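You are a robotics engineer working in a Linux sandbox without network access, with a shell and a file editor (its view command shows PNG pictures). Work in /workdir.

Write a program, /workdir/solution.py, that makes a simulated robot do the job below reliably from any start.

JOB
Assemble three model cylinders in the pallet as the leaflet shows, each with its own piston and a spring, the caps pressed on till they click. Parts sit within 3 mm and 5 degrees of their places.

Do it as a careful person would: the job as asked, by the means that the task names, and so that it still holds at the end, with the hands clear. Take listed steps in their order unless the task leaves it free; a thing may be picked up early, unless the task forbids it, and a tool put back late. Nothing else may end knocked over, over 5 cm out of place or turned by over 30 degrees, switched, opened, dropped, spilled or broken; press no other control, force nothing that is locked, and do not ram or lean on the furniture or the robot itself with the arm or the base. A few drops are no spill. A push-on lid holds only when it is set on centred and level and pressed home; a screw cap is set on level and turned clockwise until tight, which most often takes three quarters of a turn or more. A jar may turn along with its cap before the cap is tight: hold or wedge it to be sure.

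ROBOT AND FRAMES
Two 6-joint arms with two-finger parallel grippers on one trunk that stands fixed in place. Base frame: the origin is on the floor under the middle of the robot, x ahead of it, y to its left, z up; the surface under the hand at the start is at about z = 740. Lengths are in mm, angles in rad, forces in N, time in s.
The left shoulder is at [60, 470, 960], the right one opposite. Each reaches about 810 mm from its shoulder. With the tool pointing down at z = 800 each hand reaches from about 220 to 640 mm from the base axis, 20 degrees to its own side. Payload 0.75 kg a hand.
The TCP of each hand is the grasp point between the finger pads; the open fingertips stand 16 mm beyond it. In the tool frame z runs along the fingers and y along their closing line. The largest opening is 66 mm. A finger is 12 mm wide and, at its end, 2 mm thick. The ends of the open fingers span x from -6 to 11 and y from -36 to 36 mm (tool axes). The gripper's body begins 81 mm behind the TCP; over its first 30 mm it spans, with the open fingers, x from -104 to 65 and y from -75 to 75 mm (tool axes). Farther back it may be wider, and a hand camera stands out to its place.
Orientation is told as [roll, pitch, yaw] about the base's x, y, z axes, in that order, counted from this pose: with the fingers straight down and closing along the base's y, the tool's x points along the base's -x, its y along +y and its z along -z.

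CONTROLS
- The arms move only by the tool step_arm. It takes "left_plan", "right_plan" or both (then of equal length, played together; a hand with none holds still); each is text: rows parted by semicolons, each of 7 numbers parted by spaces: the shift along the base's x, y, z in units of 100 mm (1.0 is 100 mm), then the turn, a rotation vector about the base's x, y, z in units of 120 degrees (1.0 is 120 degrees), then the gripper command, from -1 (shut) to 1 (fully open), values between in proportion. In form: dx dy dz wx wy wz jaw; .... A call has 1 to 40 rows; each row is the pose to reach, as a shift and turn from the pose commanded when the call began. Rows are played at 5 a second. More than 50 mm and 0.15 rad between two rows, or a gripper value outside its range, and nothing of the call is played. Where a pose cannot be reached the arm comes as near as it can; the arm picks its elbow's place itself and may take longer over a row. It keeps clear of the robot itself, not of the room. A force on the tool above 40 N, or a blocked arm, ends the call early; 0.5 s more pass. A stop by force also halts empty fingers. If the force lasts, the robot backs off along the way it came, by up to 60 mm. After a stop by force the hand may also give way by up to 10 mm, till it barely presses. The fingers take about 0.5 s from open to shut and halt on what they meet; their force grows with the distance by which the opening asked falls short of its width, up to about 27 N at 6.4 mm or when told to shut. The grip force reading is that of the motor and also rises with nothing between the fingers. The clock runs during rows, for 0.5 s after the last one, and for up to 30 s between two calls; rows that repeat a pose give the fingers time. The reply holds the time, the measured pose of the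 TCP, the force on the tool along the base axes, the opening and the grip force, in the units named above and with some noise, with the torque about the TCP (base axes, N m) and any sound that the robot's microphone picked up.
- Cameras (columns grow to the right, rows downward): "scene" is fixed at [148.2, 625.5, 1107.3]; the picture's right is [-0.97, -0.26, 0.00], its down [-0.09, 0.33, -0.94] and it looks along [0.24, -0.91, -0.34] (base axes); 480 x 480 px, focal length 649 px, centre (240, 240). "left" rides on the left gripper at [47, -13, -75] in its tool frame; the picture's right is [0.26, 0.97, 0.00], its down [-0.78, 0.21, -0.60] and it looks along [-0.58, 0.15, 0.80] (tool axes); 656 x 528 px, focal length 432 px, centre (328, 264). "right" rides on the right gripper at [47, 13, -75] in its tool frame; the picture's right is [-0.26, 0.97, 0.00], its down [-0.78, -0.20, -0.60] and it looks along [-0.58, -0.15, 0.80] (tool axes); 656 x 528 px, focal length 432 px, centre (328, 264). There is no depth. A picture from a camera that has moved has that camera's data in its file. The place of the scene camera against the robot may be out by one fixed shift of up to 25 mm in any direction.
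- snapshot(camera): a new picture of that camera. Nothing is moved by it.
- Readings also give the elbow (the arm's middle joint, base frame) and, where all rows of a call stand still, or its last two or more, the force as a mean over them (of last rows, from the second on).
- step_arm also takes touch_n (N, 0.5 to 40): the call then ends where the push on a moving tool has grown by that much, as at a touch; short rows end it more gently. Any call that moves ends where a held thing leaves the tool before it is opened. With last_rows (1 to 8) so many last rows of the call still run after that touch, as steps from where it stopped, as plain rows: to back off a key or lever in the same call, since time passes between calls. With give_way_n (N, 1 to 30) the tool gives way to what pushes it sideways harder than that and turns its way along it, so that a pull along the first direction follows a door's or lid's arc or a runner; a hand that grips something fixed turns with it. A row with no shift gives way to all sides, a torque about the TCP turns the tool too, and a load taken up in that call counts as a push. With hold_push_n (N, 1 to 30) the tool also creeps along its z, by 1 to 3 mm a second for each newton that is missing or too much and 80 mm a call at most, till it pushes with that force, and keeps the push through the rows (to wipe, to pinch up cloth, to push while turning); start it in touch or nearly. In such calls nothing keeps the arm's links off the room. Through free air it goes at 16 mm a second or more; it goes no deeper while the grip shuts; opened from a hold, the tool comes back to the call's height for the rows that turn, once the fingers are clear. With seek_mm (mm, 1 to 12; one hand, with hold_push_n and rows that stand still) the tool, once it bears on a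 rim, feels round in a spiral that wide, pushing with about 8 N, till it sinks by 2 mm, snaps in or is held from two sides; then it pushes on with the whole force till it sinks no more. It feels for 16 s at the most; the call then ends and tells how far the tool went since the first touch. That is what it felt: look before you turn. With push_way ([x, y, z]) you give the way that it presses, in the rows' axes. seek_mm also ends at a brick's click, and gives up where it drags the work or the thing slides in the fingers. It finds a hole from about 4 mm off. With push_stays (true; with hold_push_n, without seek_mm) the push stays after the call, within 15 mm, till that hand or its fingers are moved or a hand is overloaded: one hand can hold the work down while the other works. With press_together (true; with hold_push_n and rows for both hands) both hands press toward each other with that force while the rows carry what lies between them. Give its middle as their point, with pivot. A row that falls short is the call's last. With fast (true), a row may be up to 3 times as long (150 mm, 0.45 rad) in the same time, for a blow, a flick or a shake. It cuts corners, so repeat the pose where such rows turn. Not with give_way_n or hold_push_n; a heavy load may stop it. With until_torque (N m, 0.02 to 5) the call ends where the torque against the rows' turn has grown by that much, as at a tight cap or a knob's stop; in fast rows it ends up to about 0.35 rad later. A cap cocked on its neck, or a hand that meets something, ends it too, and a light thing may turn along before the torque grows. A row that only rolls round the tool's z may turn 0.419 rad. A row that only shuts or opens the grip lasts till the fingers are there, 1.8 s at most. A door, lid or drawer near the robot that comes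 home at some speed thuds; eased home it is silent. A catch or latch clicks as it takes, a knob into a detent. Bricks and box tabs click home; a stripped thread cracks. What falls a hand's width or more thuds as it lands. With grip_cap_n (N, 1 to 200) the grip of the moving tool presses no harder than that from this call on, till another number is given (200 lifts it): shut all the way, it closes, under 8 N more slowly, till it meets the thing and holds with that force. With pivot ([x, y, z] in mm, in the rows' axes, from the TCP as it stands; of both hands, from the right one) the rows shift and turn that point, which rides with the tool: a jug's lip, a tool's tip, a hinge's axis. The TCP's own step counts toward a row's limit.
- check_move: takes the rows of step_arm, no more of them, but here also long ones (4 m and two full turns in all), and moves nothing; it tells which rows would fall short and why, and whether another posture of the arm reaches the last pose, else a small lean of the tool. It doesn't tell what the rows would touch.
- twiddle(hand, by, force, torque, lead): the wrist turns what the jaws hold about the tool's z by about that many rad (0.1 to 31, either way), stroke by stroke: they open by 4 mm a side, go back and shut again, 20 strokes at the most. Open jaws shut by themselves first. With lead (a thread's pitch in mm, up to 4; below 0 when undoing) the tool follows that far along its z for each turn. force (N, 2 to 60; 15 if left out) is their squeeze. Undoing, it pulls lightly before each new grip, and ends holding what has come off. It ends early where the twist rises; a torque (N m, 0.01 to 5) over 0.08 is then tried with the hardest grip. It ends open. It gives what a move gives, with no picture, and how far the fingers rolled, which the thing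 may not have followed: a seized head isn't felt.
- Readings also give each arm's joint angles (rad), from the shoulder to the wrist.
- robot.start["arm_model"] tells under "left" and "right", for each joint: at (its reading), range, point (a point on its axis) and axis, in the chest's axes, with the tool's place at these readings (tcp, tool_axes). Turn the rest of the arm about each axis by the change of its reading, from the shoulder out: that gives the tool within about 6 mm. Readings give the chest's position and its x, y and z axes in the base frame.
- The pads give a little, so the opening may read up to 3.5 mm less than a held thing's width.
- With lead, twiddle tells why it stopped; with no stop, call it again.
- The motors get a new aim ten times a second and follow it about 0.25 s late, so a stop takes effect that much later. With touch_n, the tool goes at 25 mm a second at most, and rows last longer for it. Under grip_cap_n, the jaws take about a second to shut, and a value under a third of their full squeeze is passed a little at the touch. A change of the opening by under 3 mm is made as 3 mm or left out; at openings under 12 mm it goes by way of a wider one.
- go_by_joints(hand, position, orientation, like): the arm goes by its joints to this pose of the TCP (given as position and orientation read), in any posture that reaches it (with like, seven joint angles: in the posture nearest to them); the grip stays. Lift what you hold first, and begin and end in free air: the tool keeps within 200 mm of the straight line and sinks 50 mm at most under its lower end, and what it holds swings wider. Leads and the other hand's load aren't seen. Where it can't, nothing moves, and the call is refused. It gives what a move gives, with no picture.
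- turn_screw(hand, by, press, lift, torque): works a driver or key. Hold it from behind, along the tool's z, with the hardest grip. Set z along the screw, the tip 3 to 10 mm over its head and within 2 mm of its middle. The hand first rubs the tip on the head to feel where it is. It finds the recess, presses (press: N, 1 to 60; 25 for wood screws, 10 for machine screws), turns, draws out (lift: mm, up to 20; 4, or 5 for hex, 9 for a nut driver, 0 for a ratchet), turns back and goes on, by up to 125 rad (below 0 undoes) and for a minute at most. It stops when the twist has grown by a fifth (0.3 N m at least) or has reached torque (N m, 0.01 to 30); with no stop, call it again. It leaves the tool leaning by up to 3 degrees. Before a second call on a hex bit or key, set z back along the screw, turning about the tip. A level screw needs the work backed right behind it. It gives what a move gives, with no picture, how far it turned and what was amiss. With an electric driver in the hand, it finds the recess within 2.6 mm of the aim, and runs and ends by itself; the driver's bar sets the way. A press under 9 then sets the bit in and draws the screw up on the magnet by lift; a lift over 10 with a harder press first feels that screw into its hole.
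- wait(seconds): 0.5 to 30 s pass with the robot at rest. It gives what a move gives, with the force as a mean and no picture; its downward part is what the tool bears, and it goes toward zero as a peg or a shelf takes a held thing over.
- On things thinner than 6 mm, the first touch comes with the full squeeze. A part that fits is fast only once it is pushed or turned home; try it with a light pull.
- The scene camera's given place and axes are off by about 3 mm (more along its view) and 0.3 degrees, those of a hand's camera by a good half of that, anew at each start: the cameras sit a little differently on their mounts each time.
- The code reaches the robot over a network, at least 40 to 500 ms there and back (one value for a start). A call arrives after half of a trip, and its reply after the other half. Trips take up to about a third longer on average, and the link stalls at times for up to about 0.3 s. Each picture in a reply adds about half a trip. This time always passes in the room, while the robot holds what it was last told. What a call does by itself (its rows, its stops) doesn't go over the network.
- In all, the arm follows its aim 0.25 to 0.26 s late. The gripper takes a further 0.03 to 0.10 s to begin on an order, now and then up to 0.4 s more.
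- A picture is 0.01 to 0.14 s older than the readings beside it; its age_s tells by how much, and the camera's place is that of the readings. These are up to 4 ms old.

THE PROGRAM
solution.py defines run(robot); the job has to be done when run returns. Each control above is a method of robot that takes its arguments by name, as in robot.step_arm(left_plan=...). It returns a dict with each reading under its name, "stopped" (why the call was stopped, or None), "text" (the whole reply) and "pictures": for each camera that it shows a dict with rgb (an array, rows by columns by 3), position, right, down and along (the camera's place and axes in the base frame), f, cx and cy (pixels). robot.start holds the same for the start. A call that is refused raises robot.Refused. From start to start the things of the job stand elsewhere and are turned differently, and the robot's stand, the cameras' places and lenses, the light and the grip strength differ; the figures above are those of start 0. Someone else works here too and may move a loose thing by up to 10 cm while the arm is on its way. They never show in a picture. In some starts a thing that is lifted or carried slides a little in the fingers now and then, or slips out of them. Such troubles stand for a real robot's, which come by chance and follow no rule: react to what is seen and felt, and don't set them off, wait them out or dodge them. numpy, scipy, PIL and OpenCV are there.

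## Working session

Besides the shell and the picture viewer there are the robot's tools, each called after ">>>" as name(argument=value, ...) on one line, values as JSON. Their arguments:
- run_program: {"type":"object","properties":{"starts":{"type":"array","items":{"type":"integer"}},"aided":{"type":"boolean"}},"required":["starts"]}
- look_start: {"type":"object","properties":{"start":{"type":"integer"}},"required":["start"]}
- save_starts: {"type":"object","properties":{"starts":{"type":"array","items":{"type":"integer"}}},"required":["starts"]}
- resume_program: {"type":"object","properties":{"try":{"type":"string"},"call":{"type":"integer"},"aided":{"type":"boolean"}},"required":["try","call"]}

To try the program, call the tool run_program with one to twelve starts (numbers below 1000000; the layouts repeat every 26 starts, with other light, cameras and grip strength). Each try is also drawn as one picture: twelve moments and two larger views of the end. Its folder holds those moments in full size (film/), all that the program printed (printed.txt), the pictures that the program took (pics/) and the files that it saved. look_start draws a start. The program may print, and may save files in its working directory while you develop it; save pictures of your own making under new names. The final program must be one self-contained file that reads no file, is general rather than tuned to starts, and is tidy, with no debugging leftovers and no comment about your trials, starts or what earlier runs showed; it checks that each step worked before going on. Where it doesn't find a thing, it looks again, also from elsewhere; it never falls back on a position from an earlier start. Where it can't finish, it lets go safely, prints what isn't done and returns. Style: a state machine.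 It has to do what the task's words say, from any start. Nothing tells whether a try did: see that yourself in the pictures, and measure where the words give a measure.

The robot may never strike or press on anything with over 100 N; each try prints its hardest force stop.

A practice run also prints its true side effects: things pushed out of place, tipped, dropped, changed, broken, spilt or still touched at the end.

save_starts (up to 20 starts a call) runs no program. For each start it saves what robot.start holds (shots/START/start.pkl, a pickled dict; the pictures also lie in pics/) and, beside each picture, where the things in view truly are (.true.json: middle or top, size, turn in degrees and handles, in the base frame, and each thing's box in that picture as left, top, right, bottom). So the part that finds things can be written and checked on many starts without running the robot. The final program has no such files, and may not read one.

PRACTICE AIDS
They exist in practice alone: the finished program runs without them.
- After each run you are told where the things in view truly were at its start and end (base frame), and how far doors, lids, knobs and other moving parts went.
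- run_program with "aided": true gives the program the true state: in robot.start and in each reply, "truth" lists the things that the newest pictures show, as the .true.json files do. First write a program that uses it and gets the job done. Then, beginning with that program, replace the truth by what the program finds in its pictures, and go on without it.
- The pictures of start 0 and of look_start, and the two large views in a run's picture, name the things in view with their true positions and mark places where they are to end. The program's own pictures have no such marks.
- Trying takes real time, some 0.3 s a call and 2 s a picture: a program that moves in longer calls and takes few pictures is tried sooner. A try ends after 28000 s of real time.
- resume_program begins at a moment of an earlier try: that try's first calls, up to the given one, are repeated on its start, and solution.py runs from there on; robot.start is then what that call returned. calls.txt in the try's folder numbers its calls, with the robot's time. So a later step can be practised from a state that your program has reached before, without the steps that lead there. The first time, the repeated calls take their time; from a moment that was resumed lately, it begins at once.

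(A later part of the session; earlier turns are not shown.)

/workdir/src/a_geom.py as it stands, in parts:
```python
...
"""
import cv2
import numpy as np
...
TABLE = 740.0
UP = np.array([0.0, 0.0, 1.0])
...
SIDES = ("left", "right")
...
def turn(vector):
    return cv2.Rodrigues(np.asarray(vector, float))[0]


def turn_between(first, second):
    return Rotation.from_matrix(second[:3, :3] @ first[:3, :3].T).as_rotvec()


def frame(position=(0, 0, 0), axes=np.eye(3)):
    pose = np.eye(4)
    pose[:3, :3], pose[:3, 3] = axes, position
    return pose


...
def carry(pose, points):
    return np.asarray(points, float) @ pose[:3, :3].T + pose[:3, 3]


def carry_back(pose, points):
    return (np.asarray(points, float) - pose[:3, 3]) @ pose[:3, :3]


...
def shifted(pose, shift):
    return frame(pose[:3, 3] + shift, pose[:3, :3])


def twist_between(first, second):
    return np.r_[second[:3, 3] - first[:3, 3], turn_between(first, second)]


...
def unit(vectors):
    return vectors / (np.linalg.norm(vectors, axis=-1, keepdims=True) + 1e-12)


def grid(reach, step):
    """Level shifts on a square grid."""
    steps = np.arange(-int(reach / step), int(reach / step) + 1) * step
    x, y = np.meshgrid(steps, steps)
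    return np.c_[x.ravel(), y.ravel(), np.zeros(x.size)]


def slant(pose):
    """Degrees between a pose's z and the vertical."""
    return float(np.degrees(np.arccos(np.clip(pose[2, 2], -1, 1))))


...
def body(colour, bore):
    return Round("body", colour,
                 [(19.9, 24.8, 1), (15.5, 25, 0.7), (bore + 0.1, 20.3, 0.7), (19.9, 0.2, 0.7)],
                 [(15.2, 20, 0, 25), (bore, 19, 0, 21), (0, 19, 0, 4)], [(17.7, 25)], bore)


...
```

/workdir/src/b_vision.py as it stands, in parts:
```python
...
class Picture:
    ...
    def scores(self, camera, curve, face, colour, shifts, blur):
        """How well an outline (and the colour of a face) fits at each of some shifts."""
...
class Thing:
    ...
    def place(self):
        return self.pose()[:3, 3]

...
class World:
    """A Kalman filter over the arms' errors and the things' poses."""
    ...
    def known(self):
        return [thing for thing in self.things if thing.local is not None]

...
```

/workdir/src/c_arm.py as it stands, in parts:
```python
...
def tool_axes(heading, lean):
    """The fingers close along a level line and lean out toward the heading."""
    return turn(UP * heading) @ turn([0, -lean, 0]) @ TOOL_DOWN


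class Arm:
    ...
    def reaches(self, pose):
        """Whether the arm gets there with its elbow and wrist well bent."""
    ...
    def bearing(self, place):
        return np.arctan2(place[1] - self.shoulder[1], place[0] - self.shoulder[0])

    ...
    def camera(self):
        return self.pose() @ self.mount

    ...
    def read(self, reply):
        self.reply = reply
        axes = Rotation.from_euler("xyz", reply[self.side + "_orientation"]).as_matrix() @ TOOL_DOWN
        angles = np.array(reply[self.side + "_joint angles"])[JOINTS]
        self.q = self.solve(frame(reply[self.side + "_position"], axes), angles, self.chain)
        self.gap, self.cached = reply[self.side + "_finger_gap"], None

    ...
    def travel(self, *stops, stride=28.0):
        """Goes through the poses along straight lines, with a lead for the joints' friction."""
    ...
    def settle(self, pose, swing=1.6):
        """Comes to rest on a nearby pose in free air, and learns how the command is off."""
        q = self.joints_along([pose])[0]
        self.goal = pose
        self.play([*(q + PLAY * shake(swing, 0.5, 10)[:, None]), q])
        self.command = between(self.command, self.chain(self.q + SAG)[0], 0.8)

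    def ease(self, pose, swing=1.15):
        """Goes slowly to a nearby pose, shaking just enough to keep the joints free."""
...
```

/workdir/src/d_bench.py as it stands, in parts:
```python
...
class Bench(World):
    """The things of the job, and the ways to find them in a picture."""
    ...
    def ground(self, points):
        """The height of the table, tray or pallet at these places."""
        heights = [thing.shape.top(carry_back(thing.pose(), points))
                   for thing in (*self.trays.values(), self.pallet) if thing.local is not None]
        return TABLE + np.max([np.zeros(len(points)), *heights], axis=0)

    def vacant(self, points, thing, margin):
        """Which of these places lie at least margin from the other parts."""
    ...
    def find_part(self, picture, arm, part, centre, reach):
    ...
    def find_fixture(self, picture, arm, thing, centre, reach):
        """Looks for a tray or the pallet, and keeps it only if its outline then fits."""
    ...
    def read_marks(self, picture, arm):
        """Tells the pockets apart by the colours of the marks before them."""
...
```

View /tmp/v/m.png

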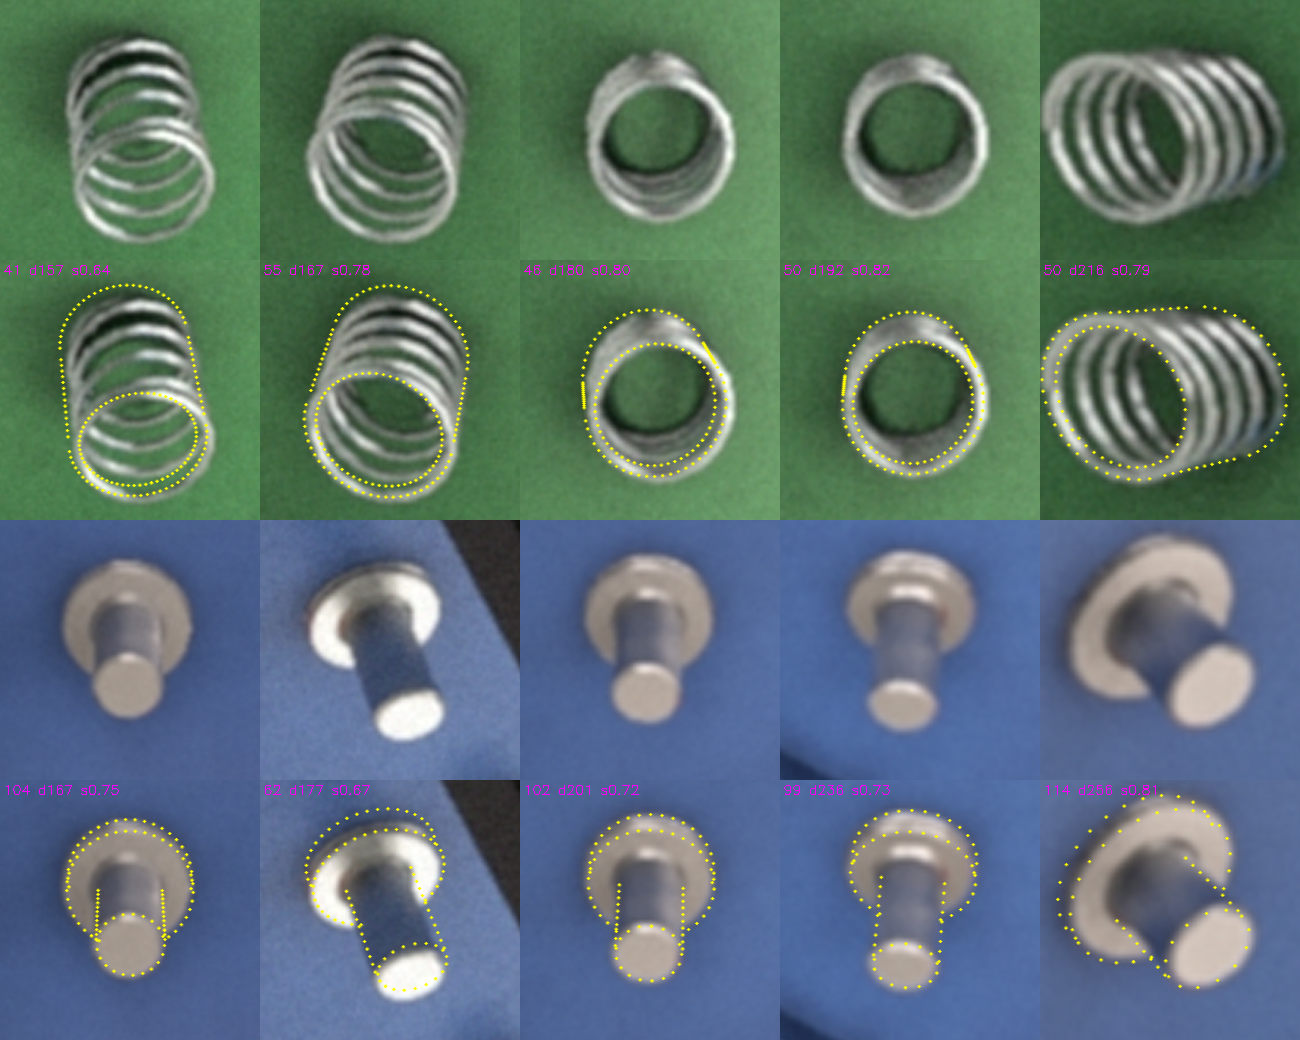

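```bash
cd /workdir && cat > src/e_job.py <<'E'


# ---------------------------------------------------------------- the job

CARRY = 803.0                           # whatever hangs lowest on a hand travels at this height
LEANS = np.radians([10, 5, 15, 20, 0, 24])
SWINGS = np.radians([0, 15, -15, 30, -30, 45, -45, 60, -60, 75, -75, 90, -90])
HELD = np.array([0.8, 0.8, 0.4, 0.015, 0.015, 0.0])      # doubt about a part just gripped
SEATED = np.array([0.3, 0.3, 0.3, 0.005, 0.005, 0.0])

# For each kind: how far below its top the fingertips grip, and the width there; then the
# height of its foot over its host's: while it hovers, when it is let go, and at home.
Handling = namedtuple("Handling", "bite width hover release home")
HANDLING = {"body": Handling(12.0, 40.0, 29.0, 16.0, 16.0),
            "piston": Handling(7.0, 8.0, 29.0, 11.5, 4.0),
            "spring": Handling(6.0, 15.8, 29.0, 11.5, 8.0),
            "cap": Handling(3.5, 40.0, 33.0, 21.0, 21.0)}


class Unfinished(Exception):
    """The present step cannot be done."""


def gripping(part, heading, lean):
    """The tool's pose for gripping an upright part."""
    axes = tool_axes(heading, lean)
    point = part.place() + UP * (part.shape.height - HANDLING[part.shape.kind].bite)
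    return frame(point - axes @ TIP, axes)


def placing(held, foot, heading):
    """The tool's pose that stands a part, held so in the tool frame, upright at foot."""
    axes = tool_axes(heading, 0)
    axis = axes @ held[:3, 2]
    axes = turn(unit(np.cross(axis, UP)) * np.arccos(np.clip(axis[2], -1, 1))) @ axes
    return frame(foot - axes @ held[:3, 3], axes)


def viewing(point, heading, lean, distance):
    """The tool's pose that shows a point in the middle of the camera's free view."""
    axes = tool_axes(heading, lean)
    return frame(point - axes @ (np.array([47, 0, -75]) + distance * unit(np.array([-0.42, 0, 0.9]))), axes)


def raised(pose, height):
    return shifted(pose, UP * height)


class Job:
    """The state machine: each state is a method that returns the next one."""

    def __init__(self, robot):
        self.bench = bench = Bench()
        self.arms = {side: Arm(side, robot, bench) for side in SIDES}
        self.hosts = {part: bench.pallet for part in bench.bodies}
        for parts in (bench.pistons, bench.springs, bench.caps):
            self.hosts.update(zip(parts, bench.bodies))
        self.done = []
        self.part = self.arm = self.spot = self.lean = self.heading = None

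    def run(self):
        state = self.survey
        while state is not None:
            state = state()

    # ------------------------------------------------------------ moves and plans

    def fly(self, arm, pose):
        """Takes the hand over everything on the table to a pose; the other hand makes way."""
        for other in self.arms.values():
            if other is not arm and np.linalg.norm(other.goal[:3, 3] - self.parking(other)[:3, 3]) > 40:
                self.go_over(other, self.parking(other))
        self.go_over(arm, pose)

    def go_over(self, arm, pose):
        hanging = [TIP] + [thing.local[:3, 3] for thing in self.bench.things if thing.holder is arm]
        stops = [pose]
        if np.linalg.norm(pose[:2, 3] - arm.goal[:2, 3]) > 12 or np.linalg.norm(turn_between(pose, arm.goal)) > 0.1:
            for end in (pose, arm.goal):
                short = CARRY - carry(end, hanging)[:, 2].min()
                if short > 3:
                    stops.insert(0, raised(end, short))
        arm.travel(*stops)

    @staticmethod
    def parking(arm):
        return frame([350, 0.92 * arm.shoulder[1], 930], tool_axes(0, 0))

    def inspect(self, arm, point, distance, swing=0.0):
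        """Looks at a point from about this far, if the arm can."""
        for lean in np.radians([0, 10, 20, 30]):
            pose = viewing(point, arm.bearing(point) + swing, lean, distance)
            if pose[0, 3] > 265 and arm.reaches(pose):
                arm.opening = WIDE
                self.fly(arm, pose)
                return self.bench.look(arm)
        return None, set()

    def nearest(self, point):
        return sorted(self.arms.values(), key=lambda arm: np.linalg.norm(arm.shoulder - point))

    def best_heading(self, arm, place, pose_at, opening, skipped):
        """The heading that is in reach and leaves the fingers most room, or None."""
        options = []
        for swing in SWINGS:
            heading = arm.bearing(place) + swing
            room = self.bench.room(pose_at(heading), opening, skipped)
            if room > 1.0:
                options.append((abs(swing) + 0.2 * abs(heading) + 0.06 * max(0, 6 - room) ** 2, heading))
        for _, heading in sorted(options):
            pose = pose_at(heading)
            if pose[0, 3] > 260 and arm.reaches(pose) and arm.reaches(raised(pose, 50)):
                return heading
        return None

    def opening_for(self, part):
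        return HANDLING[part.shape.kind].width + 12

    def pick_heading(self, arm, part, lean):
        return self.best_heading(arm, part.place(), lambda heading: gripping(part, heading, lean),
                                 self.opening_for(part), [part])

    def place_heading(self, arm, part, held, foot):
        return self.best_heading(arm, foot, lambda heading: placing(held, foot, heading),
                                 HANDLING[part.shape.kind].width + 6, [part, self.hosts[part]])

    def seat(self, part, height):
        """The point on the axis of the part's place, this high over its host's foot."""
        y = self.bench.pockets[part.shape.colour] if part.shape.kind == "body" else 0
        return carry(self.hosts[part].pose(), [0, y, 0]) + UP * height

    def route(self, part, foot, arms):
        """An arm and a lean with which the part can be picked and stood at foot, or None."""
        for lean in LEANS:
            held = np.linalg.inv(gripping(part, 0, lean)) @ frame(part.place())
            for arm in arms:
                if (self.place_heading(arm, part, held, foot) is not None
                        and self.pick_heading(arm, part, lean) is not None):
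                    return arm, lean
        return None

    def relay_spot(self, part):
        """The free place on the table that both arms reach most easily."""
        bench = self.bench
        spots = np.array([bench.pallet.place()[0] - 70, 0, TABLE]) + grid(130, 10)
        spots = spots[(spots[:, 0] > 280) & (spots[:, 0] < bench.pallet.place()[0] + 40)]
        spots = spots[bench.vacant(spots, part, part.shape.radius + 25) & (bench.ground(spots) == TABLE)]
        for thing in (*bench.trays.values(), bench.pallet):
            spots = spots[thing.shape.distance(carry_back(thing.pose(), spots)) > part.shape.radius + 12]
        if not len(spots):
            raise Unfinished("no free place to hand it over")
        stretch = np.max([np.linalg.norm(spots - arm.shoulder, axis=1) for arm in self.arms.values()], axis=0)
        return spots[stretch.argmin()]

    # ------------------------------------------------------------ states

    def survey(self):
        bench = self.bench
        for colour, arm in zip(("blue", "green"), self.arms.values()):
            tray, side = bench.trays[colour], np.sign(arm.shoulder[1])
            for x, y in ((420, 230), (420, 380), (420, 90), (540, 200), (540, 380), (340, 230)):
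                point = np.array([x, side * y, TABLE])
                picture = self.inspect(arm, point, 360)[0]
                if picture and bench.find_fixture(picture, arm, tray, point, 170):
                    break
            else:
                raise Unfinished("the %s is not to be seen" % tray.name)
            for distance, swing in ((280, 0), (240, 0.5), (240, -0.5), (300, 0.9), (300, -0.9)):
                missing = [part for part in bench.stock[colour] if part.local is None]
                if not missing and swing < 0:
                    break
                picture = self.inspect(arm, tray.place(), distance, side * swing)[0]
                for part in missing if picture else ():
                    bench.find_part(picture, arm, part, tray.place(), 100)
        middle = np.mean([tray.place() for tray in bench.trays.values()], axis=0)
        arm = self.nearest(middle)[0]
        for distance, swing in ((300, -0.4), (260, 0.2), (340, -0.8), (340, 0.6)):
            picture = self.inspect(arm, middle, distance, swing)[0]
            if picture and (bench.pallet.local is not None or bench.find_fixture(picture, arm, bench.pallet, middle, 110)):
                bench.read_marks(picture, arm)
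                if bench.pockets:
                    return self.choose
        raise Unfinished("the pallet and its marks are not to be seen")

    def choose(self):
        waiting = [part for part in self.hosts if part not in self.done]
        if not waiting:
            return self.finish
        self.part = waiting[0]
        return self.plan

    def plan(self):
        part, arms = self.part, self.nearest(self.part.place())
        self.spot = None
        route = self.route(part, self.seat(part, HANDLING[part.shape.kind].release), arms)
        if route is None:
            self.spot = self.relay_spot(part)
            route = self.route(part, self.spot, arms)
        if route is None:
            raise Unfinished("it is out of reach")
        self.arm, self.lean = route
        return self.approach

    def approach(self):
        part, arm = self.part, self.arm
        self.heading = self.pick_heading(arm, part, self.lean)
        grip = gripping(part, self.heading, self.lean)
        arm.opening = WIDE
        self.fly(arm, shifted(grip, grip[:3, :3] @ [10, 0, -60]))
        if part not in self.bench.look(arm)[1]:
            raise Unfinished("not seen")
        return self.pick

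    def pick(self):
        part, arm, bench = self.part, self.arm, self.bench
        handling = HANDLING[part.shape.kind]
        arm.opening = self.opening_for(part)
        above = raised(gripping(part, self.heading, self.lean), handling.bite + 9)
        arm.travel(above)
        arm.settle(above)
        if part not in bench.look(arm)[1]:
            raise Unfinished("not seen")
        grip = gripping(part, self.heading, self.lean)
        arm.ease(grip)
        for _ in range(2):
            if np.linalg.norm(arm.pose()[:3, 3] - grip[:3, 3]) > 0.9:
                arm.settle(grip, 1.3)
        arm.grip(0)
        held = np.linalg.inv(arm.pose()) @ part.pose()
        held[1, 3] = 0
        bench.put(part, arm.pose() @ held, HELD, arm)
        bench.look(arm)
        arm.travel(raised(arm.goal, 25), stride=10)
        return self.bring

    def bring(self):
        part, arm = self.part, self.arm
        handling = HANDLING[part.shape.kind]
        foot = self.seat(part, handling.release) if self.spot is None else self.spot
        self.heading = self.place_heading(arm, part, part.local, foot)
        hover = self.seat(part, handling.hover) if self.spot is None else self.spot + UP * 5
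        self.fly(arm, placing(part.local, hover + UP * 20, self.heading))
        self.bench.look(arm)
        return self.align if self.spot is None else self.set_down

    def set_down(self):
        part, arm = self.part, self.arm
        above = placing(part.local, self.spot + UP * 8, self.heading)
        arm.travel(above)
        arm.settle(above)
        self.bench.look(arm)
        arm.ease(placing(part.local, self.spot - UP * 1.0, self.heading))
        self.bench.put(part, frame(np.r_[part.place()[:2], TABLE]), RESTING / [15, 15, 1, 1, 1, 1])
        self.withdraw()
        return self.plan

    def withdraw(self):
        arm = self.arm
        arm.grip(HANDLING[self.part.shape.kind].width + 7)
        arm.travel(raised(arm.goal, 22), stride=10)
        arm.opening = WIDE
        arm.travel(shifted(arm.goal, arm.goal[:3, :3] @ [5, 0, -25]))
        return self.bench.look(arm)

    def align(self):
        part, arm = self.part, self.arm
        handling = HANDLING[part.shape.kind]
        arm.travel(placing(part.local, self.seat(part, handling.hover + 2), self.heading))
        for _ in range(3):
            arm.settle(placing(part.local, self.seat(part, handling.hover), self.heading))
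            self.bench.look(arm)
            if np.linalg.norm((part.place() - self.seat(part, 0))[:2]) < 0.8:
                break
        return self.insert

    def insert(self):
        part, arm = self.part, self.arm
        handling = HANDLING[part.shape.kind]
        extra = 2.0 if handling.release == handling.home else 0.0
        arm.goal = placing(part.local, self.seat(part, handling.hover), self.heading)
        arm.ease(placing(part.local, self.seat(part, handling.release - extra), self.heading))
        self.short = (part.place() - self.seat(part, handling.release))[2]
        self.bench.look(arm)
        if part.shape.kind == "cap":
            return self.press
        return self.release

    def press(self):
        return self.release

    def release(self):
        part = self.part
        self.bench.put(part, frame(self.seat(part, HANDLING[part.shape.kind].home)), SEATED, self.hosts[part])
        self.withdraw()
        self.done.append(part)
        return self.choose

    def finish(self):
        for arm in self.arms.values():
            self.go_over(arm, self.parking(arm))


def run(robot):
    Job(robot).run()
E
sed -i 's/^import cv2$/from collections import namedtuple\n\nimport cv2/' src/a_geom.py
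cat > dev/hook.py <<'E'


# ================================================================ development hook
import pickle, time, traceback, os
np.set_printoptions(suppress=True, precision=2, linewidth=220)
LOG, LOOKS = [], []
class Spy:
    def __init__(s, robot):
        s.r = robot; s.start = robot.start; s.Refused = robot.Refused; LOG.append(('start', {}, robot.start)); s.t = 0; s.truth = None
    def __getattr__(s, n):
        def f(**k):
            r = getattr(s.r, n)(**k); r = dict(r)
            if 'pictures' in r and r['pictures']:
                keep = dict(r, pictures={c: {a: b for a, b in p.items() if a != 'rgb'} for c, p in r['pictures'].items()})
            else: keep = r
            LOG.append((n, k, keep)); s.t = r.get('t', s.t)
            if r.get('truth'): s.truth = r['truth']
            extra = [l for l in r.get('text', '').split('\n') if l and not l.startswith(('t:', 'left', 'right', 'chest')) and n != 'snapshot']
            if r.get('stopped') or extra: print('   !! #%d' % (len(LOG) - 1), n, r.get('stopped'), extra)
            return r
        return f
def hooked(robot, body):
    spy = Spy(robot); job = Job(spy); scores = {}
    refine, fit, look, play = Bench.refine, World.fit, Bench.look, Arm.play
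    def refine2(s, picture, camera, thing, pose, reach):
        r = refine(s, picture, camera, thing, pose, reach); scores[thing.name] = r[1]; return r
    agreed = {}
    def fit2(s, picture, arm, guesses, span=4.0):
        r = fit(s, picture, arm, guesses, span); agreed.update({t.name: v for t, v in r.items()})
        LOOKS.append(dict(i=len(LOG) - 1, side=arm.side, cam=arm.camera(), mount=arm.mount, gap=arm.gap, tool=arm.pose(), error=arm.error.copy(), state=job.now, part=job.part and job.part.name,
                          poses={t.name: t.pose() for t in s.known()}, held=[t.name for t in s.known() if t.held()], scores=dict(scores), agreed=dict(agreed)))
        return r
    def look2(s, arm):
        scores.clear(); agreed.clear(); before = job.part is not None and job.part.local is not None and job.part.local.copy()
        r = look(s, arm); p = job.part; txt = ''
        if p is not None and p.local is not None:
            h = job.hosts[p]
            txt = 'part s%.2f a%.2f host s%.2f a%.2f' % (scores.get(p.name, -1), agreed.get(p.name, -1), scores.get(h.name, -1), agreed.get(h.name, -1))
            d = twist_between(before, p.local); txt += ' d' + str(np.r_[d[:3], np.degrees(d[3:5])].round(1))
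            if p.held() and job.spot is None: txt += ' off' + str((p.place() - job.seat(p, 0)).round(1)) + ' slant %.1f' % slant(p.pose())
        print('   look #%d %s n%d gap %.1f err%s %s' % (len(LOG) - 1, arm.side[0], len(r[1]), arm.gap, (arm.pose()[:3, 3] - arm.goal[:3, 3]).round(1), txt))
        return r
    def play2(s, path, **k):
        try: play(s, path, **k)
        finally: LOG[-1][2].update(q=s.q, cmd=s.command, side=s.side, last=path[-1], goal=s.goal, pose=s.pose(), kind=traceback.extract_stack()[-2].name)
    Bench.refine, World.fit, Bench.look, Arm.play = refine2, fit2, look2, play2
    job.now = None
    for name in STATES:
        def wrap(name, f):
            def g(*a):
                job.now = name
                print('%s #%d t=%.0f %s' % (name, len(LOG) - 1, spy.t, (job.part.name if job.part else '') if name == 'plan' else
                      '%s lean %.0f spot %s' % (job.arm.side, np.degrees(job.lean), job.spot) if name == 'approach' else ''))
                if name in ('choose', 'plan'): SAVES[len(LOG) - 1] = freeze(job)
                return f(*a)
            return g
        if hasattr(job, name): setattr(job, name, wrap(name, getattr(job, name)))
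    try: body(job, spy)
    except Exception: traceback.print_exc(); print(traceback.format_exc())
    finally:
        Bench.refine, World.fit, Bench.look, Arm.play = refine, fit, look, play
        for t in job.bench.known(): print('  ', t.name, t.place().round(1), end=';')
        pickle.dump(LOG, open('log.pkl', 'wb')); pickle.dump(LOOKS, open('looks.pkl', 'wb')); pickle.dump(SAVES, open('saves.pkl', 'wb'))
SAVES = {}
def freeze(job):
    b = job.bench
    return dict(cov=b.cov.copy(), pockets=b.pockets, done=[p.name for p in job.done],
                things={t.name: (t.local, t.holder and (t.holder.side if t.held() else t.holder.name)) for t in b.things},
                arms={s: {k: v for k, v in vars(a).items() if k not in ('robot', 'world', 'reply')} for s, a in job.arms.items()})
def thaw(job, S):
    b = job.bench; b.cov = S['cov']; b.pockets = S['pockets']; N = {t.name: t for t in b.things}; N.update(job.arms)
    job.done = [N[n] for n in S['done']]
    for n, (l, h) in S['things'].items(): N[n].local, N[n].holder = l, h and N[h]
    for s, v in S['arms'].items(): vars(job.arms[s]).update(v)
STATES = 'survey choose plan approach pick bring set_down align insert press release finish hunt recover check verify'.split()
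def run(robot):
    hooked(robot, lambda job, spy: job.run())
E
cat > dev/build.sh <<'E'
#!/bin/bash
# build.sh [extra files]: solution.py = src + extras
cd /workdir && cat src/*.py "$@" > solution.py && python3 -c "import ast;ast.parse(open('solution.py').read())" && wc -l solution.py
E
chmod +x dev/build.sh; dev/build.sh dev/hook.py
```

```text
1311 solution.py
```

>>> run_program(starts=[9], aided=true)

```text
start 9: the program ran to its end; ended at 1034 s after 364 calls; force stops 0; side effects: mc body black is still touched; mc cap silver is still touched; mc piston black does not stay where it was left; mc body black does not stay where it was left; mc spring silver does not stay where it was left; picture: runs/008_start9/film.png
truly, at the start (base frame, mm): wide-bore body middle [405.0, 50.0, 757.0], turned 90.0 degrees; wide piston middle [338.0, 105.0, 754.0], turned 90.0 degrees; return spring middle [338.0, -440.0, 751.0], turned 90.0 degrees; narrow-bore body middle [405.0, 160.0, 757.0], turned 90.0 degrees; narrow piston middle [338.0, 50.0, 754.0], turned 90.0 degrees; return spring middle [338.0, -330.0, 751.0], turned 90.0 degrees; wide-bore body middle [405.0, 105.0, 757.0], turned 90.0 degrees; wide piston middle [338.0, 160.0, 754.0], turned 90.0 degrees; return spring middle [338.0, -385.0, 751.0], turned 90.0 degrees; cylinder cap middle [405.0, -385.0, 759.0], turned 90.0 degrees; cylinder cap middle [405.0, -440.0, 759.0], turned 90.0 degrees; cylinder cap middle [405.0, -330.0, 759.0], turned 90.0 degrees; blue parts tray middle [373.0, 105.0, 746.0], turned -90.0 degrees; assembly pallet middle [378.0, -140.0, 752.0], turned -90.0 degrees; upper coils middle [338.0, -330.0, 759.0], slid to 0.0 (shut 0.0, open 8.0); leaflet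 middle [597.0, -118.0, 873.0], turned -95.0 degrees
truly, at the end (base frame, mm): wide-bore body middle [378.0, -76.0, 767.0], turned 82.0 degrees; wide piston middle [378.0, -75.0, 766.0], turned 93.0 degrees; return spring middle [376.0, -76.0, 766.0], turned 179.0 degrees; narrow-bore body middle [388.0, -444.0, 807.0], turned 21.0 degrees; narrow piston middle [388.0, -443.0, 806.0], turned 44.0 degrees; return spring middle [377.0, -206.0, 766.0], turned 115.0 degrees; wide-bore body middle [378.0, -205.0, 767.0], turned 45.0 degrees; wide piston middle [378.0, -204.0, 766.0], turned 49.0 degrees; return spring middle [388.0, -444.0, 805.0], turned 79.0 degrees; cylinder cap middle [250.0, -107.0, 744.0], turned 14.0 degrees; cylinder cap middle [401.0, -440.0, 759.0], turned 90.0 degrees; cylinder cap middle [186.0, -136.0, 760.0], turned 168.0 degrees; upper coils middle [387.0, -444.0, 813.0], slid to 0.0 (shut 0.0, open 8.0); green parts tray middle [369.0, -385.0, 749.0], turned -90.0 degrees; shirt basket middle [500.0, 395.0, 765.0], turned -90.0 degrees; upper coils middle [377.0, -206.0, 774.0], slid to 0.0 (shut 0.0, open 8.0)
truly, parts that move: upper coils slides from 0 (shut) to 8 (open) mm: 0 at the start, 0 to 7.9 on the way, 0 at the end
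ost s0.29 a-1.00 d[ 0.   0.  -0.1 -0.   0. ] off[ 0.5  1.7 33.9] slant 0.2
   look #354 r n3 gap 38.5 err[0.2 0.8 0. ] part s0.64 a0.38 host s0.28 a-1.00 d[ 0.  0. -0.  0.  0.] off[ 0.2  0.9 33. ] slant 0.1
   look #356 r n2 gap 38.5 err[ 0.4  0.8 -0.2] part s0.61 a0.31 host s0.26 a-1.00 d[ 0.  0. -0.  0. -0.] off[ 0.4  0.8 32.8] slant 0.2
insert #356 t=1009 
   look #358 r n3 gap 4.0 err[ 0.2 -2.5 -1.7] part s0.19 a-1.00 host s0.50 a0.39 d[0. 0. 0. 0. 0.] off[ 1.6  0.3 17.3] slant 0.6
press #358 t=1015 
release #358 t=1015 
   look #362 r n4 gap 22.7 err[-1.5  0.  -4.6] part s0.00 a-1.00 host s0.00 a-1.00 d[0. 0. 0. 0. 0.]
choose #362 t=1026 
plan #362 t=1026 cap of the silver cylinder
approach #362 t=1026 right lean 10 spot None
   look #364 r n0 gap 23.0 err[ 0.9 -2.3 -0.1] part s0.07 a-1.00 host s-1.00 a-1.00 d[0. 0. 0. 0. 0.]
Traceback (most recent call last):
  File "solution.py", line 1292, in hooked
    try: body(job, spy)
         ~~~~^^^^^^^^^^
  File "solution.py", line 1311, in <lambda>
    hooked(robot, lambda job, spy: job.run())
                                   ~~~~~~~^^
  File "solution.py", line 994, in run
    state = state()
  File "solution.py", line 1289, in g
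    return f(*a)
  File "solution.py", line 1141, in approach
    raise Unfinished("not seen")
<run_path>.Unfinished: not seen
Traceback (most recent call last):
  File "solution.py", line 1292, in hooked
    try: body(job, spy)
         ~~~~^^^^^^^^^^
  File "solution.py", line 1311, in <lambda>
    hooked(robot, lambda job, spy: job.run())
                                   ~~~~~~~^^
  File "solution.py", line 994, in run
    state = state()
  File "solution.py", line 1289, in g
    return f(*a)
  File "solution.py", line 1141, in approach
    raise Unfinished("not seen")
<run_path>.Unfinished: not seen

   blue tray [374.6 104.6 739.6];   green tray [ 370.5 -387.4  739.6];   pallet [ 379.  -139.5  740.4];   red body [376.1 -78.  755.2];   piston of the red cylinder [374.9 -76.9 758.6];   spring of the red cylinder [379.9 -76.6 763.3];   cap of the red cylinder [376.1 -78.  776.2];   black body [ 372.6 -146.6  755.3];   piston of the black cylinder [ 380.5 -139.4  759.2];   spring of the black cylinder [ 381.7 -142.9  763.3];   cap of the black cylinder [ 372.6 -146.6  776.3];   silver body [ 378.5 -203.3  755.9];   piston of the silver cylinder [ 377.7 -203.   759.9];   spring of the silver cylinder [ 375.7 -205.4  763.7];   cap of the silver cylinder [ 404.5 -441.4  755. ];
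```

```bash
cd /workdir && grep -v '^plan\|^choose\|^press\|^release\|^pick\|^bring\|^align\|^insert' runs/008_start9/printed.txt | cut -c1-175 | sed -n '1,14p;38,66p;74,125p'
```

```text
survey #0 t=0 
   look #3 l n0 gap 65.9 err[ 2.3 -3.2  4.8] 
   look #5 l n1 gap 65.9 err[ 4.4 -0.3 -0.4] 
   look #7 l n7 gap 65.9 err[ 1.3 -0.5 -0.7] 
   look #10 r n0 gap 65.9 err[ 0.7  0.2 -0.6] 
   look #12 r n1 gap 65.9 err[3.7 1.1 5.6] 
   look #14 r n7 gap 65.9 err[ 0.6 -0.3  1.7] 
   look #16 r n3 gap 65.9 err[ 0.1 -1.7 -0.8] 
   look #18 r n5 gap 65.9 err[ 2.8 -3.   0.3] 
   look #20 r n4 gap 65.9 err[ 1.   1.2 -1.2] 
approach #20 t=54 left lean 15 spot None
   look #23 l n3 gap 65.9 err[ 2.6  4.2 -3.4] part s0.87 a0.69 host s-1.00 a-1.00 d[-0.5  1.   0.  -0.  -0. ]
   look #26 l n3 gap 51.8 err[-0.9  1.5 -1.6] part s0.88 a0.62 host s-1.00 a-1.00 d[-0.   0.2  0.1 -0.  -0. ]
   look #31 l n2 gap 38.9 err[-0.7  1.   1.3] part s0.83 a0.62 host s-1.00 a-1.00 d[-0.8 -0.  -0.1  0.4 -0.4] off[ 27.4 126.5   5.4] slant 0.5
   look #92 l n3 gap 65.9 err[ 0.6 -0.1  2.6] part s0.82 a0.65 host s-1.00 a-1.00 d[-0.1  0.   0.  -0.  -0. ]
   look #95 l n2 gap 51.8 err[-0.2 -0.2  0.4] part s0.79 a0.60 host s-1.00 a-1.00 d[-0. -0.  0. -0. -0.]
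   look #99 l n1 gap 38.9 err[-0.   0.6  0.2] part s0.80 a0.57 host s-1.00 a-1.00 d[-0.4  0.1  0.   0.  -0.3]
   look #102 l n8 gap 38.9 err[ 2.1 -1.3  2. ] part s0.64 a0.56 host s0.74 a0.66 d[-0.   0.   0.1 -0.   0. ]
set_down #102 t=293 
   look #105 l n6 gap 38.9 err[ 1.2 -0.8 -0.4] part s0.66 a0.54 host s0.74 a0.69 d[-0. -0.  0.  0.  0.]
   look #110 l n10 gap 65.9 err[ 1.4 -0.  -0.5] part s0.57 a0.61 host s0.77 a0.69 d[ 0.6  0.2 -0.  -0.   0. ]
approach #110 t=312 right lean 10 spot None
   look #113 r n6 gap 65.5 err[ 0.5 -1.8  1.3] part s0.54 a0.57 host s-1.00 a-1.00 d[-0. -0. -0. -0.  0.]
   look #116 r n5 gap 51.5 err[ 1.7 -0.5 -2.4] part s0.55 a0.56 host s-1.00 a-1.00 d[ 0. -0. -0. -0. -0.]
   look #120 r n5 gap 38.9 err[-0.6 -1.1 -0.1] part s0.61 a0.61 host s-1.00 a-1.00 d[ 0.9 -0.2 -0.8 -0.2 -0.3] off[-99.  183.    0.2] slant 0.4
   look #123 r n2 gap 38.9 err[-0.3  2.9  3.1] part s0.61 a0.62 host s0.51 a0.73 d[-0.   0.   0.1 -0.1  0. ] off[-0.  3. 52.] slant 0.3
   look #126 r n2 gap 38.9 err[0.  2.2 3.6] part s0.63 a0.58 host s0.43 a0.66 d[ 0.   0.   0.  -0.   0.1] off[ 0.2  2.4 32.6] slant 0.6
   look #128 r n2 gap 38.9 err[-1.3 -0.3 -0.6] part s0.64 a0.57 host s0.47 a0.70 d[ 0.  0. -0. -0.  0.] off[-1.4 -0.4 28.4] slant 0.3
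   look #130 r n2 gap 38.9 err[ 0.9 -0.1  0.5] part s0.66 a0.61 host s0.46 a0.74 d[ 0.  0. -0. -0.  0.] off[ 1.  -0.2 29.5] slant 0.2
   look #132 r n2 gap 38.9 err[0.2 0.5 1.1] part s0.60 a0.52 host s0.45 a0.88 d[ 0. -0. -0.  0.  0.] off[ 0.1  0.6 15.1] slant 0.1
   look #136 r n3 gap 65.9 err[ 0.8  0.9 -0.2] part s0.68 a0.67 host s0.75 a0.83 d[-0.2  0.2 -0.2 -0.2 -0.1]
approach #136 t=389 left lean 15 spot None
   look #139 l n7 gap 65.9 err[-0.8  3.4  5.3] part s0.74 a0.56 host s0.82 a0.76 d[-0.  0.  0. -0. -0.]
   look #142 l n2 gap 19.8 err[-0.2 -0.1  5.3] part s0.78 a0.59 host s-1.00 a-1.00 d[-0.  0. -0. -0. -0.]
   look #145 l n2 gap 6.5 err[ 0.4 -0.2  0.3] part s0.76 a0.70 host s-1.00 a-1.00 d[-0.6  0.4 -0.2 -0.2  0.3] off[-38.5 182.4 -10.5] slant 0.3
   look #148 l n3 gap 6.5 err[ 2.8 -0.7 -6.2] part s0.73 a0.59 host s0.87 a0.80 d[-0.  -0.  -0.1 -0.  -0.1] off[ 2.7 -0.8 42.8] slant 0.1
   look #151 l n2 gap 6.5 err[ 0.5  0.7 -9.5] part s0.46 a0.33 host s0.85 a0.77 d[ 0. -0. -0. -0. -0.] off[ 0.4  0.9 19.5] slant 0.3
   look #153 l n3 gap 6.5 err[ 0.2  1.  -2.9] part s0.70 a0.56 host s0.84 a0.76 d[ 0.  -0.  -0.   0.  -0.1] off[ 0.1  1.1 26.1] slant 0.2
   look #155 l n3 gap 6.5 err[-1.3 -1.6 -0.2] part s0.71 a0.52 host s0.86 a0.75 d[ 0.  -0.  -0.1  0.  -0.1] off[-1.2 -1.7 28.8] slant 0.3
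   look #157 l n3 gap 6.5 err[ 2.4 -2.   8.1] part s0.63 a0.42 host s0.82 a0.70 d[ 0. -0. -0. -0. -0.] off[ 2.5 -2.3 19.6] slant 0.6
   look #161 l n7 gap 65.5 err[ 0.9  1.3 -1.4] part s0.57 a0.32 host s0.87 a0.75 d[-0.1 -0.1  0.   0.  -0. ]
approach #161 t=455 right lean 10 spot None
   look #164 r n3 gap 65.9 err[ 1.2 -1.2 -5.2] part s0.76 a0.67 host s-1.00 a-1.00 d[-0.  -0.1  0.  -0.   0. ]
   look #188 r n5 gap 65.9 err[1.5 1.4 1.3] part s0.15 a-1.00 host s0.64 a0.53 d[0. 0. 0. 0. 0.]
approach #188 t=536 left lean 10 spot [289.45 -10.   740.  ]
   look #191 l n2 gap 65.5 err[ 2.2  3.1 10.2] part s0.75 a0.57 host s-1.00 a-1.00 d[-0.1 -0.1  0.  -0.  -0. ]
   look #194 l n2 gap 20.2 err[ 1.4  0.3 10.7] part s0.76 a0.65 host s-1.00 a-1.00 d[-0. -0.  0. -0. -0.]
   look #199 l n2 gap 6.5 err[ 0.8 -0.   0.6] part s0.77 a0.70 host s-1.00 a-1.00 d[-0.3  0.4  0.  -0.2 -0.2]
   look #202 l n5 gap 6.5 err[ 0.9  1.9 -3.7] part s0.79 a0.67 host s0.33 a0.41 d[-0.  -0.  -0.  -0.  -0.1]
set_down #202 t=582 
   look #205 l n3 gap 6.5 err[ 0.5  2.5 -6.5] part s0.77 a0.60 host s0.00 a-1.00 d[-0.  -0.  -0.  -0.  -0.1]
   look #210 l n11 gap 65.5 err[-0.  -0.8 -0.7] part s0.77 a0.48 host s0.68 a0.70 d[-0.   0.1 -0.  -0.  -0. ]
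approach #210 t=600 right lean 10 spot None
   look #213 r n3 gap 65.9 err[ 0.1 -0.5 -0.5] part s0.72 a0.61 host s-1.00 a-1.00 d[-0.1 -0.  -0.   0.  -0. ]
   look #216 r n2 gap 19.8 err[ 0.4  0.7 -1.8] part s0.77 a0.57 host s-1.00 a-1.00 d[-0.  0. -0.  0. -0.]
   look #220 r n1 gap 6.5 err[ 0.7  0.3 -0.7] part s0.75 a0.57 host s-1.00 a-1.00 d[ 0.2 -0.3  0.  -0.  -0.3] off[-89.8 192.6 -16.5] slant 0.4
   look #223 r n4 gap 6.5 err[-0.4  1.6  3.2] part s0.65 a0.56 host s0.63 a0.52 d[-0.   0.  -0.  -0.  -0.1] off[-0.3  1.7 52.2] slant 0.2
   look #226 r n3 gap 6.5 err[0.3 3.  5.4] part s0.69 a0.59 host s0.60 a0.66 d[ 0.  -0.  -0.   0.  -0.1] off[ 0.4  3.1 34.4] slant 0.3
   look #228 r n3 gap 6.5 err[ 0.2 -1.9 -1.7] part s0.59 a0.53 host s0.60 a0.66 d[-0.  -0.   0.   0.1 -0.1] off[ 0.2 -2.1 27.3] slant 0.5
   look #230 r n3 gap 6.5 err[-1.9 -0.9 -0. ] part s0.65 a0.55 host s0.60 a0.60 d[-0.  -0.  -0.   0.  -0.1] off[-2.1 -1.  29. ] slant 0.3
   look #232 r n2 gap 6.5 err[0.1 0.6 0.6] part s0.21 a-1.00 host s0.61 a0.62 d[0. 0. 0. 0. 0.] off[-0.1  0.6 12.1] slant 0.4
   look #236 r n3 gap 65.9 err[2.4 1.5 1.3] part s0.24 a-1.00 host s0.74 a0.61 d[0. 0. 0. 0. 0.]
approach #236 t=676 right lean 10 spot None
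   look #238 r n5 gap 65.9 err[2.1 2.5 6.4] part s0.74 a0.71 host s-1.00 a-1.00 d[ 0.2  0.2 -0.  -0.  -0. ]
   look #241 r n1 gap 28.1 err[1.2 2.8 4. ] part s0.68 a0.59 host s-1.00 a-1.00 d[ 0.  0.  0. -0. -0.]
   look #246 r n1 gap 14.8 err[-0.2  0.5  0.3] part s0.61 a0.53 host s-1.00 a-1.00 d[-0.7 -0.3  0.2  0.8 -1.5] off[ -41.  -366.4  -10.3] slant 1.7
   look #249 r n4 gap 14.8 err[-0.6 -3.3 -7.3] part s0.70 a0.47 host s0.80 a0.73 d[ 0.1 -0.1 -0.1  0.4  0. ] off[-0.5 -3.8 41.8] slant 1.1
   look #252 r n5 gap 14.8 err[-0.8 -1.2 -8.2] part s0.75 a0.67 host s0.75 a0.63 d[ 0.  -0.  -0.   0.2  0.1] off[-0.6 -1.5 20.9] slant 1.0
   look #254 r n4 gap 14.8 err[-0.3 -0.8 -0.9] part s0.75 a0.46 host s0.76 a0.63 d[ 0.1 -0.  -0.1  0.1  0.1] off[-0.4 -1.  28.2] slant 0.3
   look #256 r n4 gap 14.8 err[-0.4 -1.  -1.7] part s0.70 a0.42 host s0.76 a0.58 d[ 4.9  0.6 -0.6 -0.   0. ] off[-4.  -4.6 27.3] slant 0.4
   look #258 r n4 gap 14.8 err[3.3 1.4 8.2] part s0.69 a0.43 host s0.76 a0.47 d[-4.8 -0.6  0.8  0.  -0. ] off[ 7.2  5.2 19.7] slant 1.0
   look #262 r n6 gap 65.9 err[ 0.9  0.4 -1.7] part s0.51 a0.47 host s0.76 a0.53 d[ 3.7  1.4  0.  -0.1  0. ]
approach #262 t=750 right lean 10 spot None
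   look #264 r n6 gap 65.9 err[1.3 3.3 9.9] part s0.70 a0.70 host s-1.00 a-1.00 d[-0.3  0.1 -0.  -0.  -0. ]
   look #267 r n5 gap 27.7 err[1.7 3.6 8.1] part s0.71 a0.67 host s-1.00 a-1.00 d[ 0.  0.  0. -0. -0.]
   look #272 r n4 gap 14.4 err[-0.9 -0.7 -0.4] part s0.57 a0.61 host s-1.00 a-1.00 d[-1.1  0.   0.3  0.7 -0.7] off[ -40.7 -248.5  -10.8] slant 1.4
   look #275 r n5 gap 14.4 err[-0.9 -3.2 -6.5] part s0.67 a0.51 host s0.53 a0.61 d[-0.1 -0.1  0.2  0.2 -0.1] off[-0.3 -3.7 42.3] slant 1.6
   look #278 r n5 gap 14.8 err[-1.4 -2.  -5.4] part s0.50 a0.55 host s0.49 a0.53 d[ 4.4  1.6 -0.7 -0.   0. ] off[-5.4 -4.5 23.6] slant 0.9
   look #280 r n4 gap 14.8 err[ 1.2  0.6 -1.3] part s0.40 a0.40 host s0.59 a0.65 d[-0.  -0.1  0.   0.  -0. ] off[ 1.5  0.5 27.7] slant 0.5
   look #282 r n4 gap 14.8 err[ 1.1 -1.3 -1.1] part s0.44 a0.37 host s0.56 a0.65 d[ 0. -0. -0.  0.  0.] off[ 1.2 -1.5 27.9] slant 0.4
   look #284 r n3 gap 14.8 err[1.  1.9 8.5] part s0.56 a0.63 host s0.57 a0.62 d[ 3.2  0.1 -0.6  0.  -0. ] off[-1.1 -0.1 20. ] slant 0.7
   look #288 r n6 gap 65.9 err[-1.4  1.3 -0.3] part s0.49 a0.35 host s0.57 a0.61 d[ 5.1  4.5 -0.  -0.   0. ]
approach #288 t=824 right lean 10 spot None
   look #290 r n4 gap 65.9 err[-0.1  0.9  7.8] part s0.77 a0.77 host s-1.00 a-1.00 d[-0.1  0.1  0.  -0.  -0. ]
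   look #293 r n2 gap 27.7 err[0.  1.5 5.3] part s0.73 a0.55 host s-1.00 a-1.00 d[ 0.  0.  0. -0. -0.]
   look #298 r n2 gap 14.8 err[-1.3  0.2  0.2] part s0.62 a0.62 host s-1.00 a-1.00 d[ 1.6  0.1  0.1  0.1 -0.6] off[ -42.1 -126.6  -11.3] slant 0.7
   look #301 r n3 gap 14.8 err[-1.  -2.5 -5.8] part s0.64 a0.43 host s0.67 a0.52 d[ 0.  -0.1 -0.1  0.1 -0.1] off[-1.  -3.1 43.2] slant 1.1
   look #304 r n2 gap 14.8 err[ 0.3 -0.  -3. ] part s0.68 a0.34 host s0.63 a0.53 d[-0. -0.  0. -0. -0.] off[ 0.3 -0.2 26. ] slant 0.3
   look #306 r n3 gap 14.8 err[-1.7 -2.  -1.1] part s0.74 a0.53 host s0.62 a0.62 d[ 2.9  0.5 -0.4  0.   0. ] off[-4.4 -3.6 10.4] slant 0.5
   look #310 r n4 gap 65.9 err[ 1.5  0.4 -0. ] part s0.85 a0.93 host s0.72 a0.56 d[-2.8 -2.2 -0.1 -0.  -0. ]
approach #310 t=882 right lean 10 spot None
   look #312 r n4 gap 65.9 err[ 3.  -1.4  1.7] part s0.94 a0.83 host s-1.00 a-1.00 d[-0.2 -0.   0.  -0.  -0. ]
   look #315 r n3 gap 51.8 err[ 0.2 -0.9 -0. ] part s0.90 a0.84 host s-1.00 a-1.00 d[-0.1  0.   0.  -0.  -0. ]
   look #320 r n3 gap 38.9 err[0.3 0.9 0.3] part s0.72 a0.69 host s-1.00 a-1.00 d[-0.9 -0.1 -0.4 -1.6 -0.6] off[  26.1 -309.3    0.2] slant 1.7
   look #323 r n5 gap 38.9 err[-1.7 -4.6 -7. ] part s0.71 a0.70 host s0.44 a0.36 d[ 0.1  0.1 -0.1 -0.3  0.2] off[ 1.4 -2.5 46.2] slant 0.6
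```

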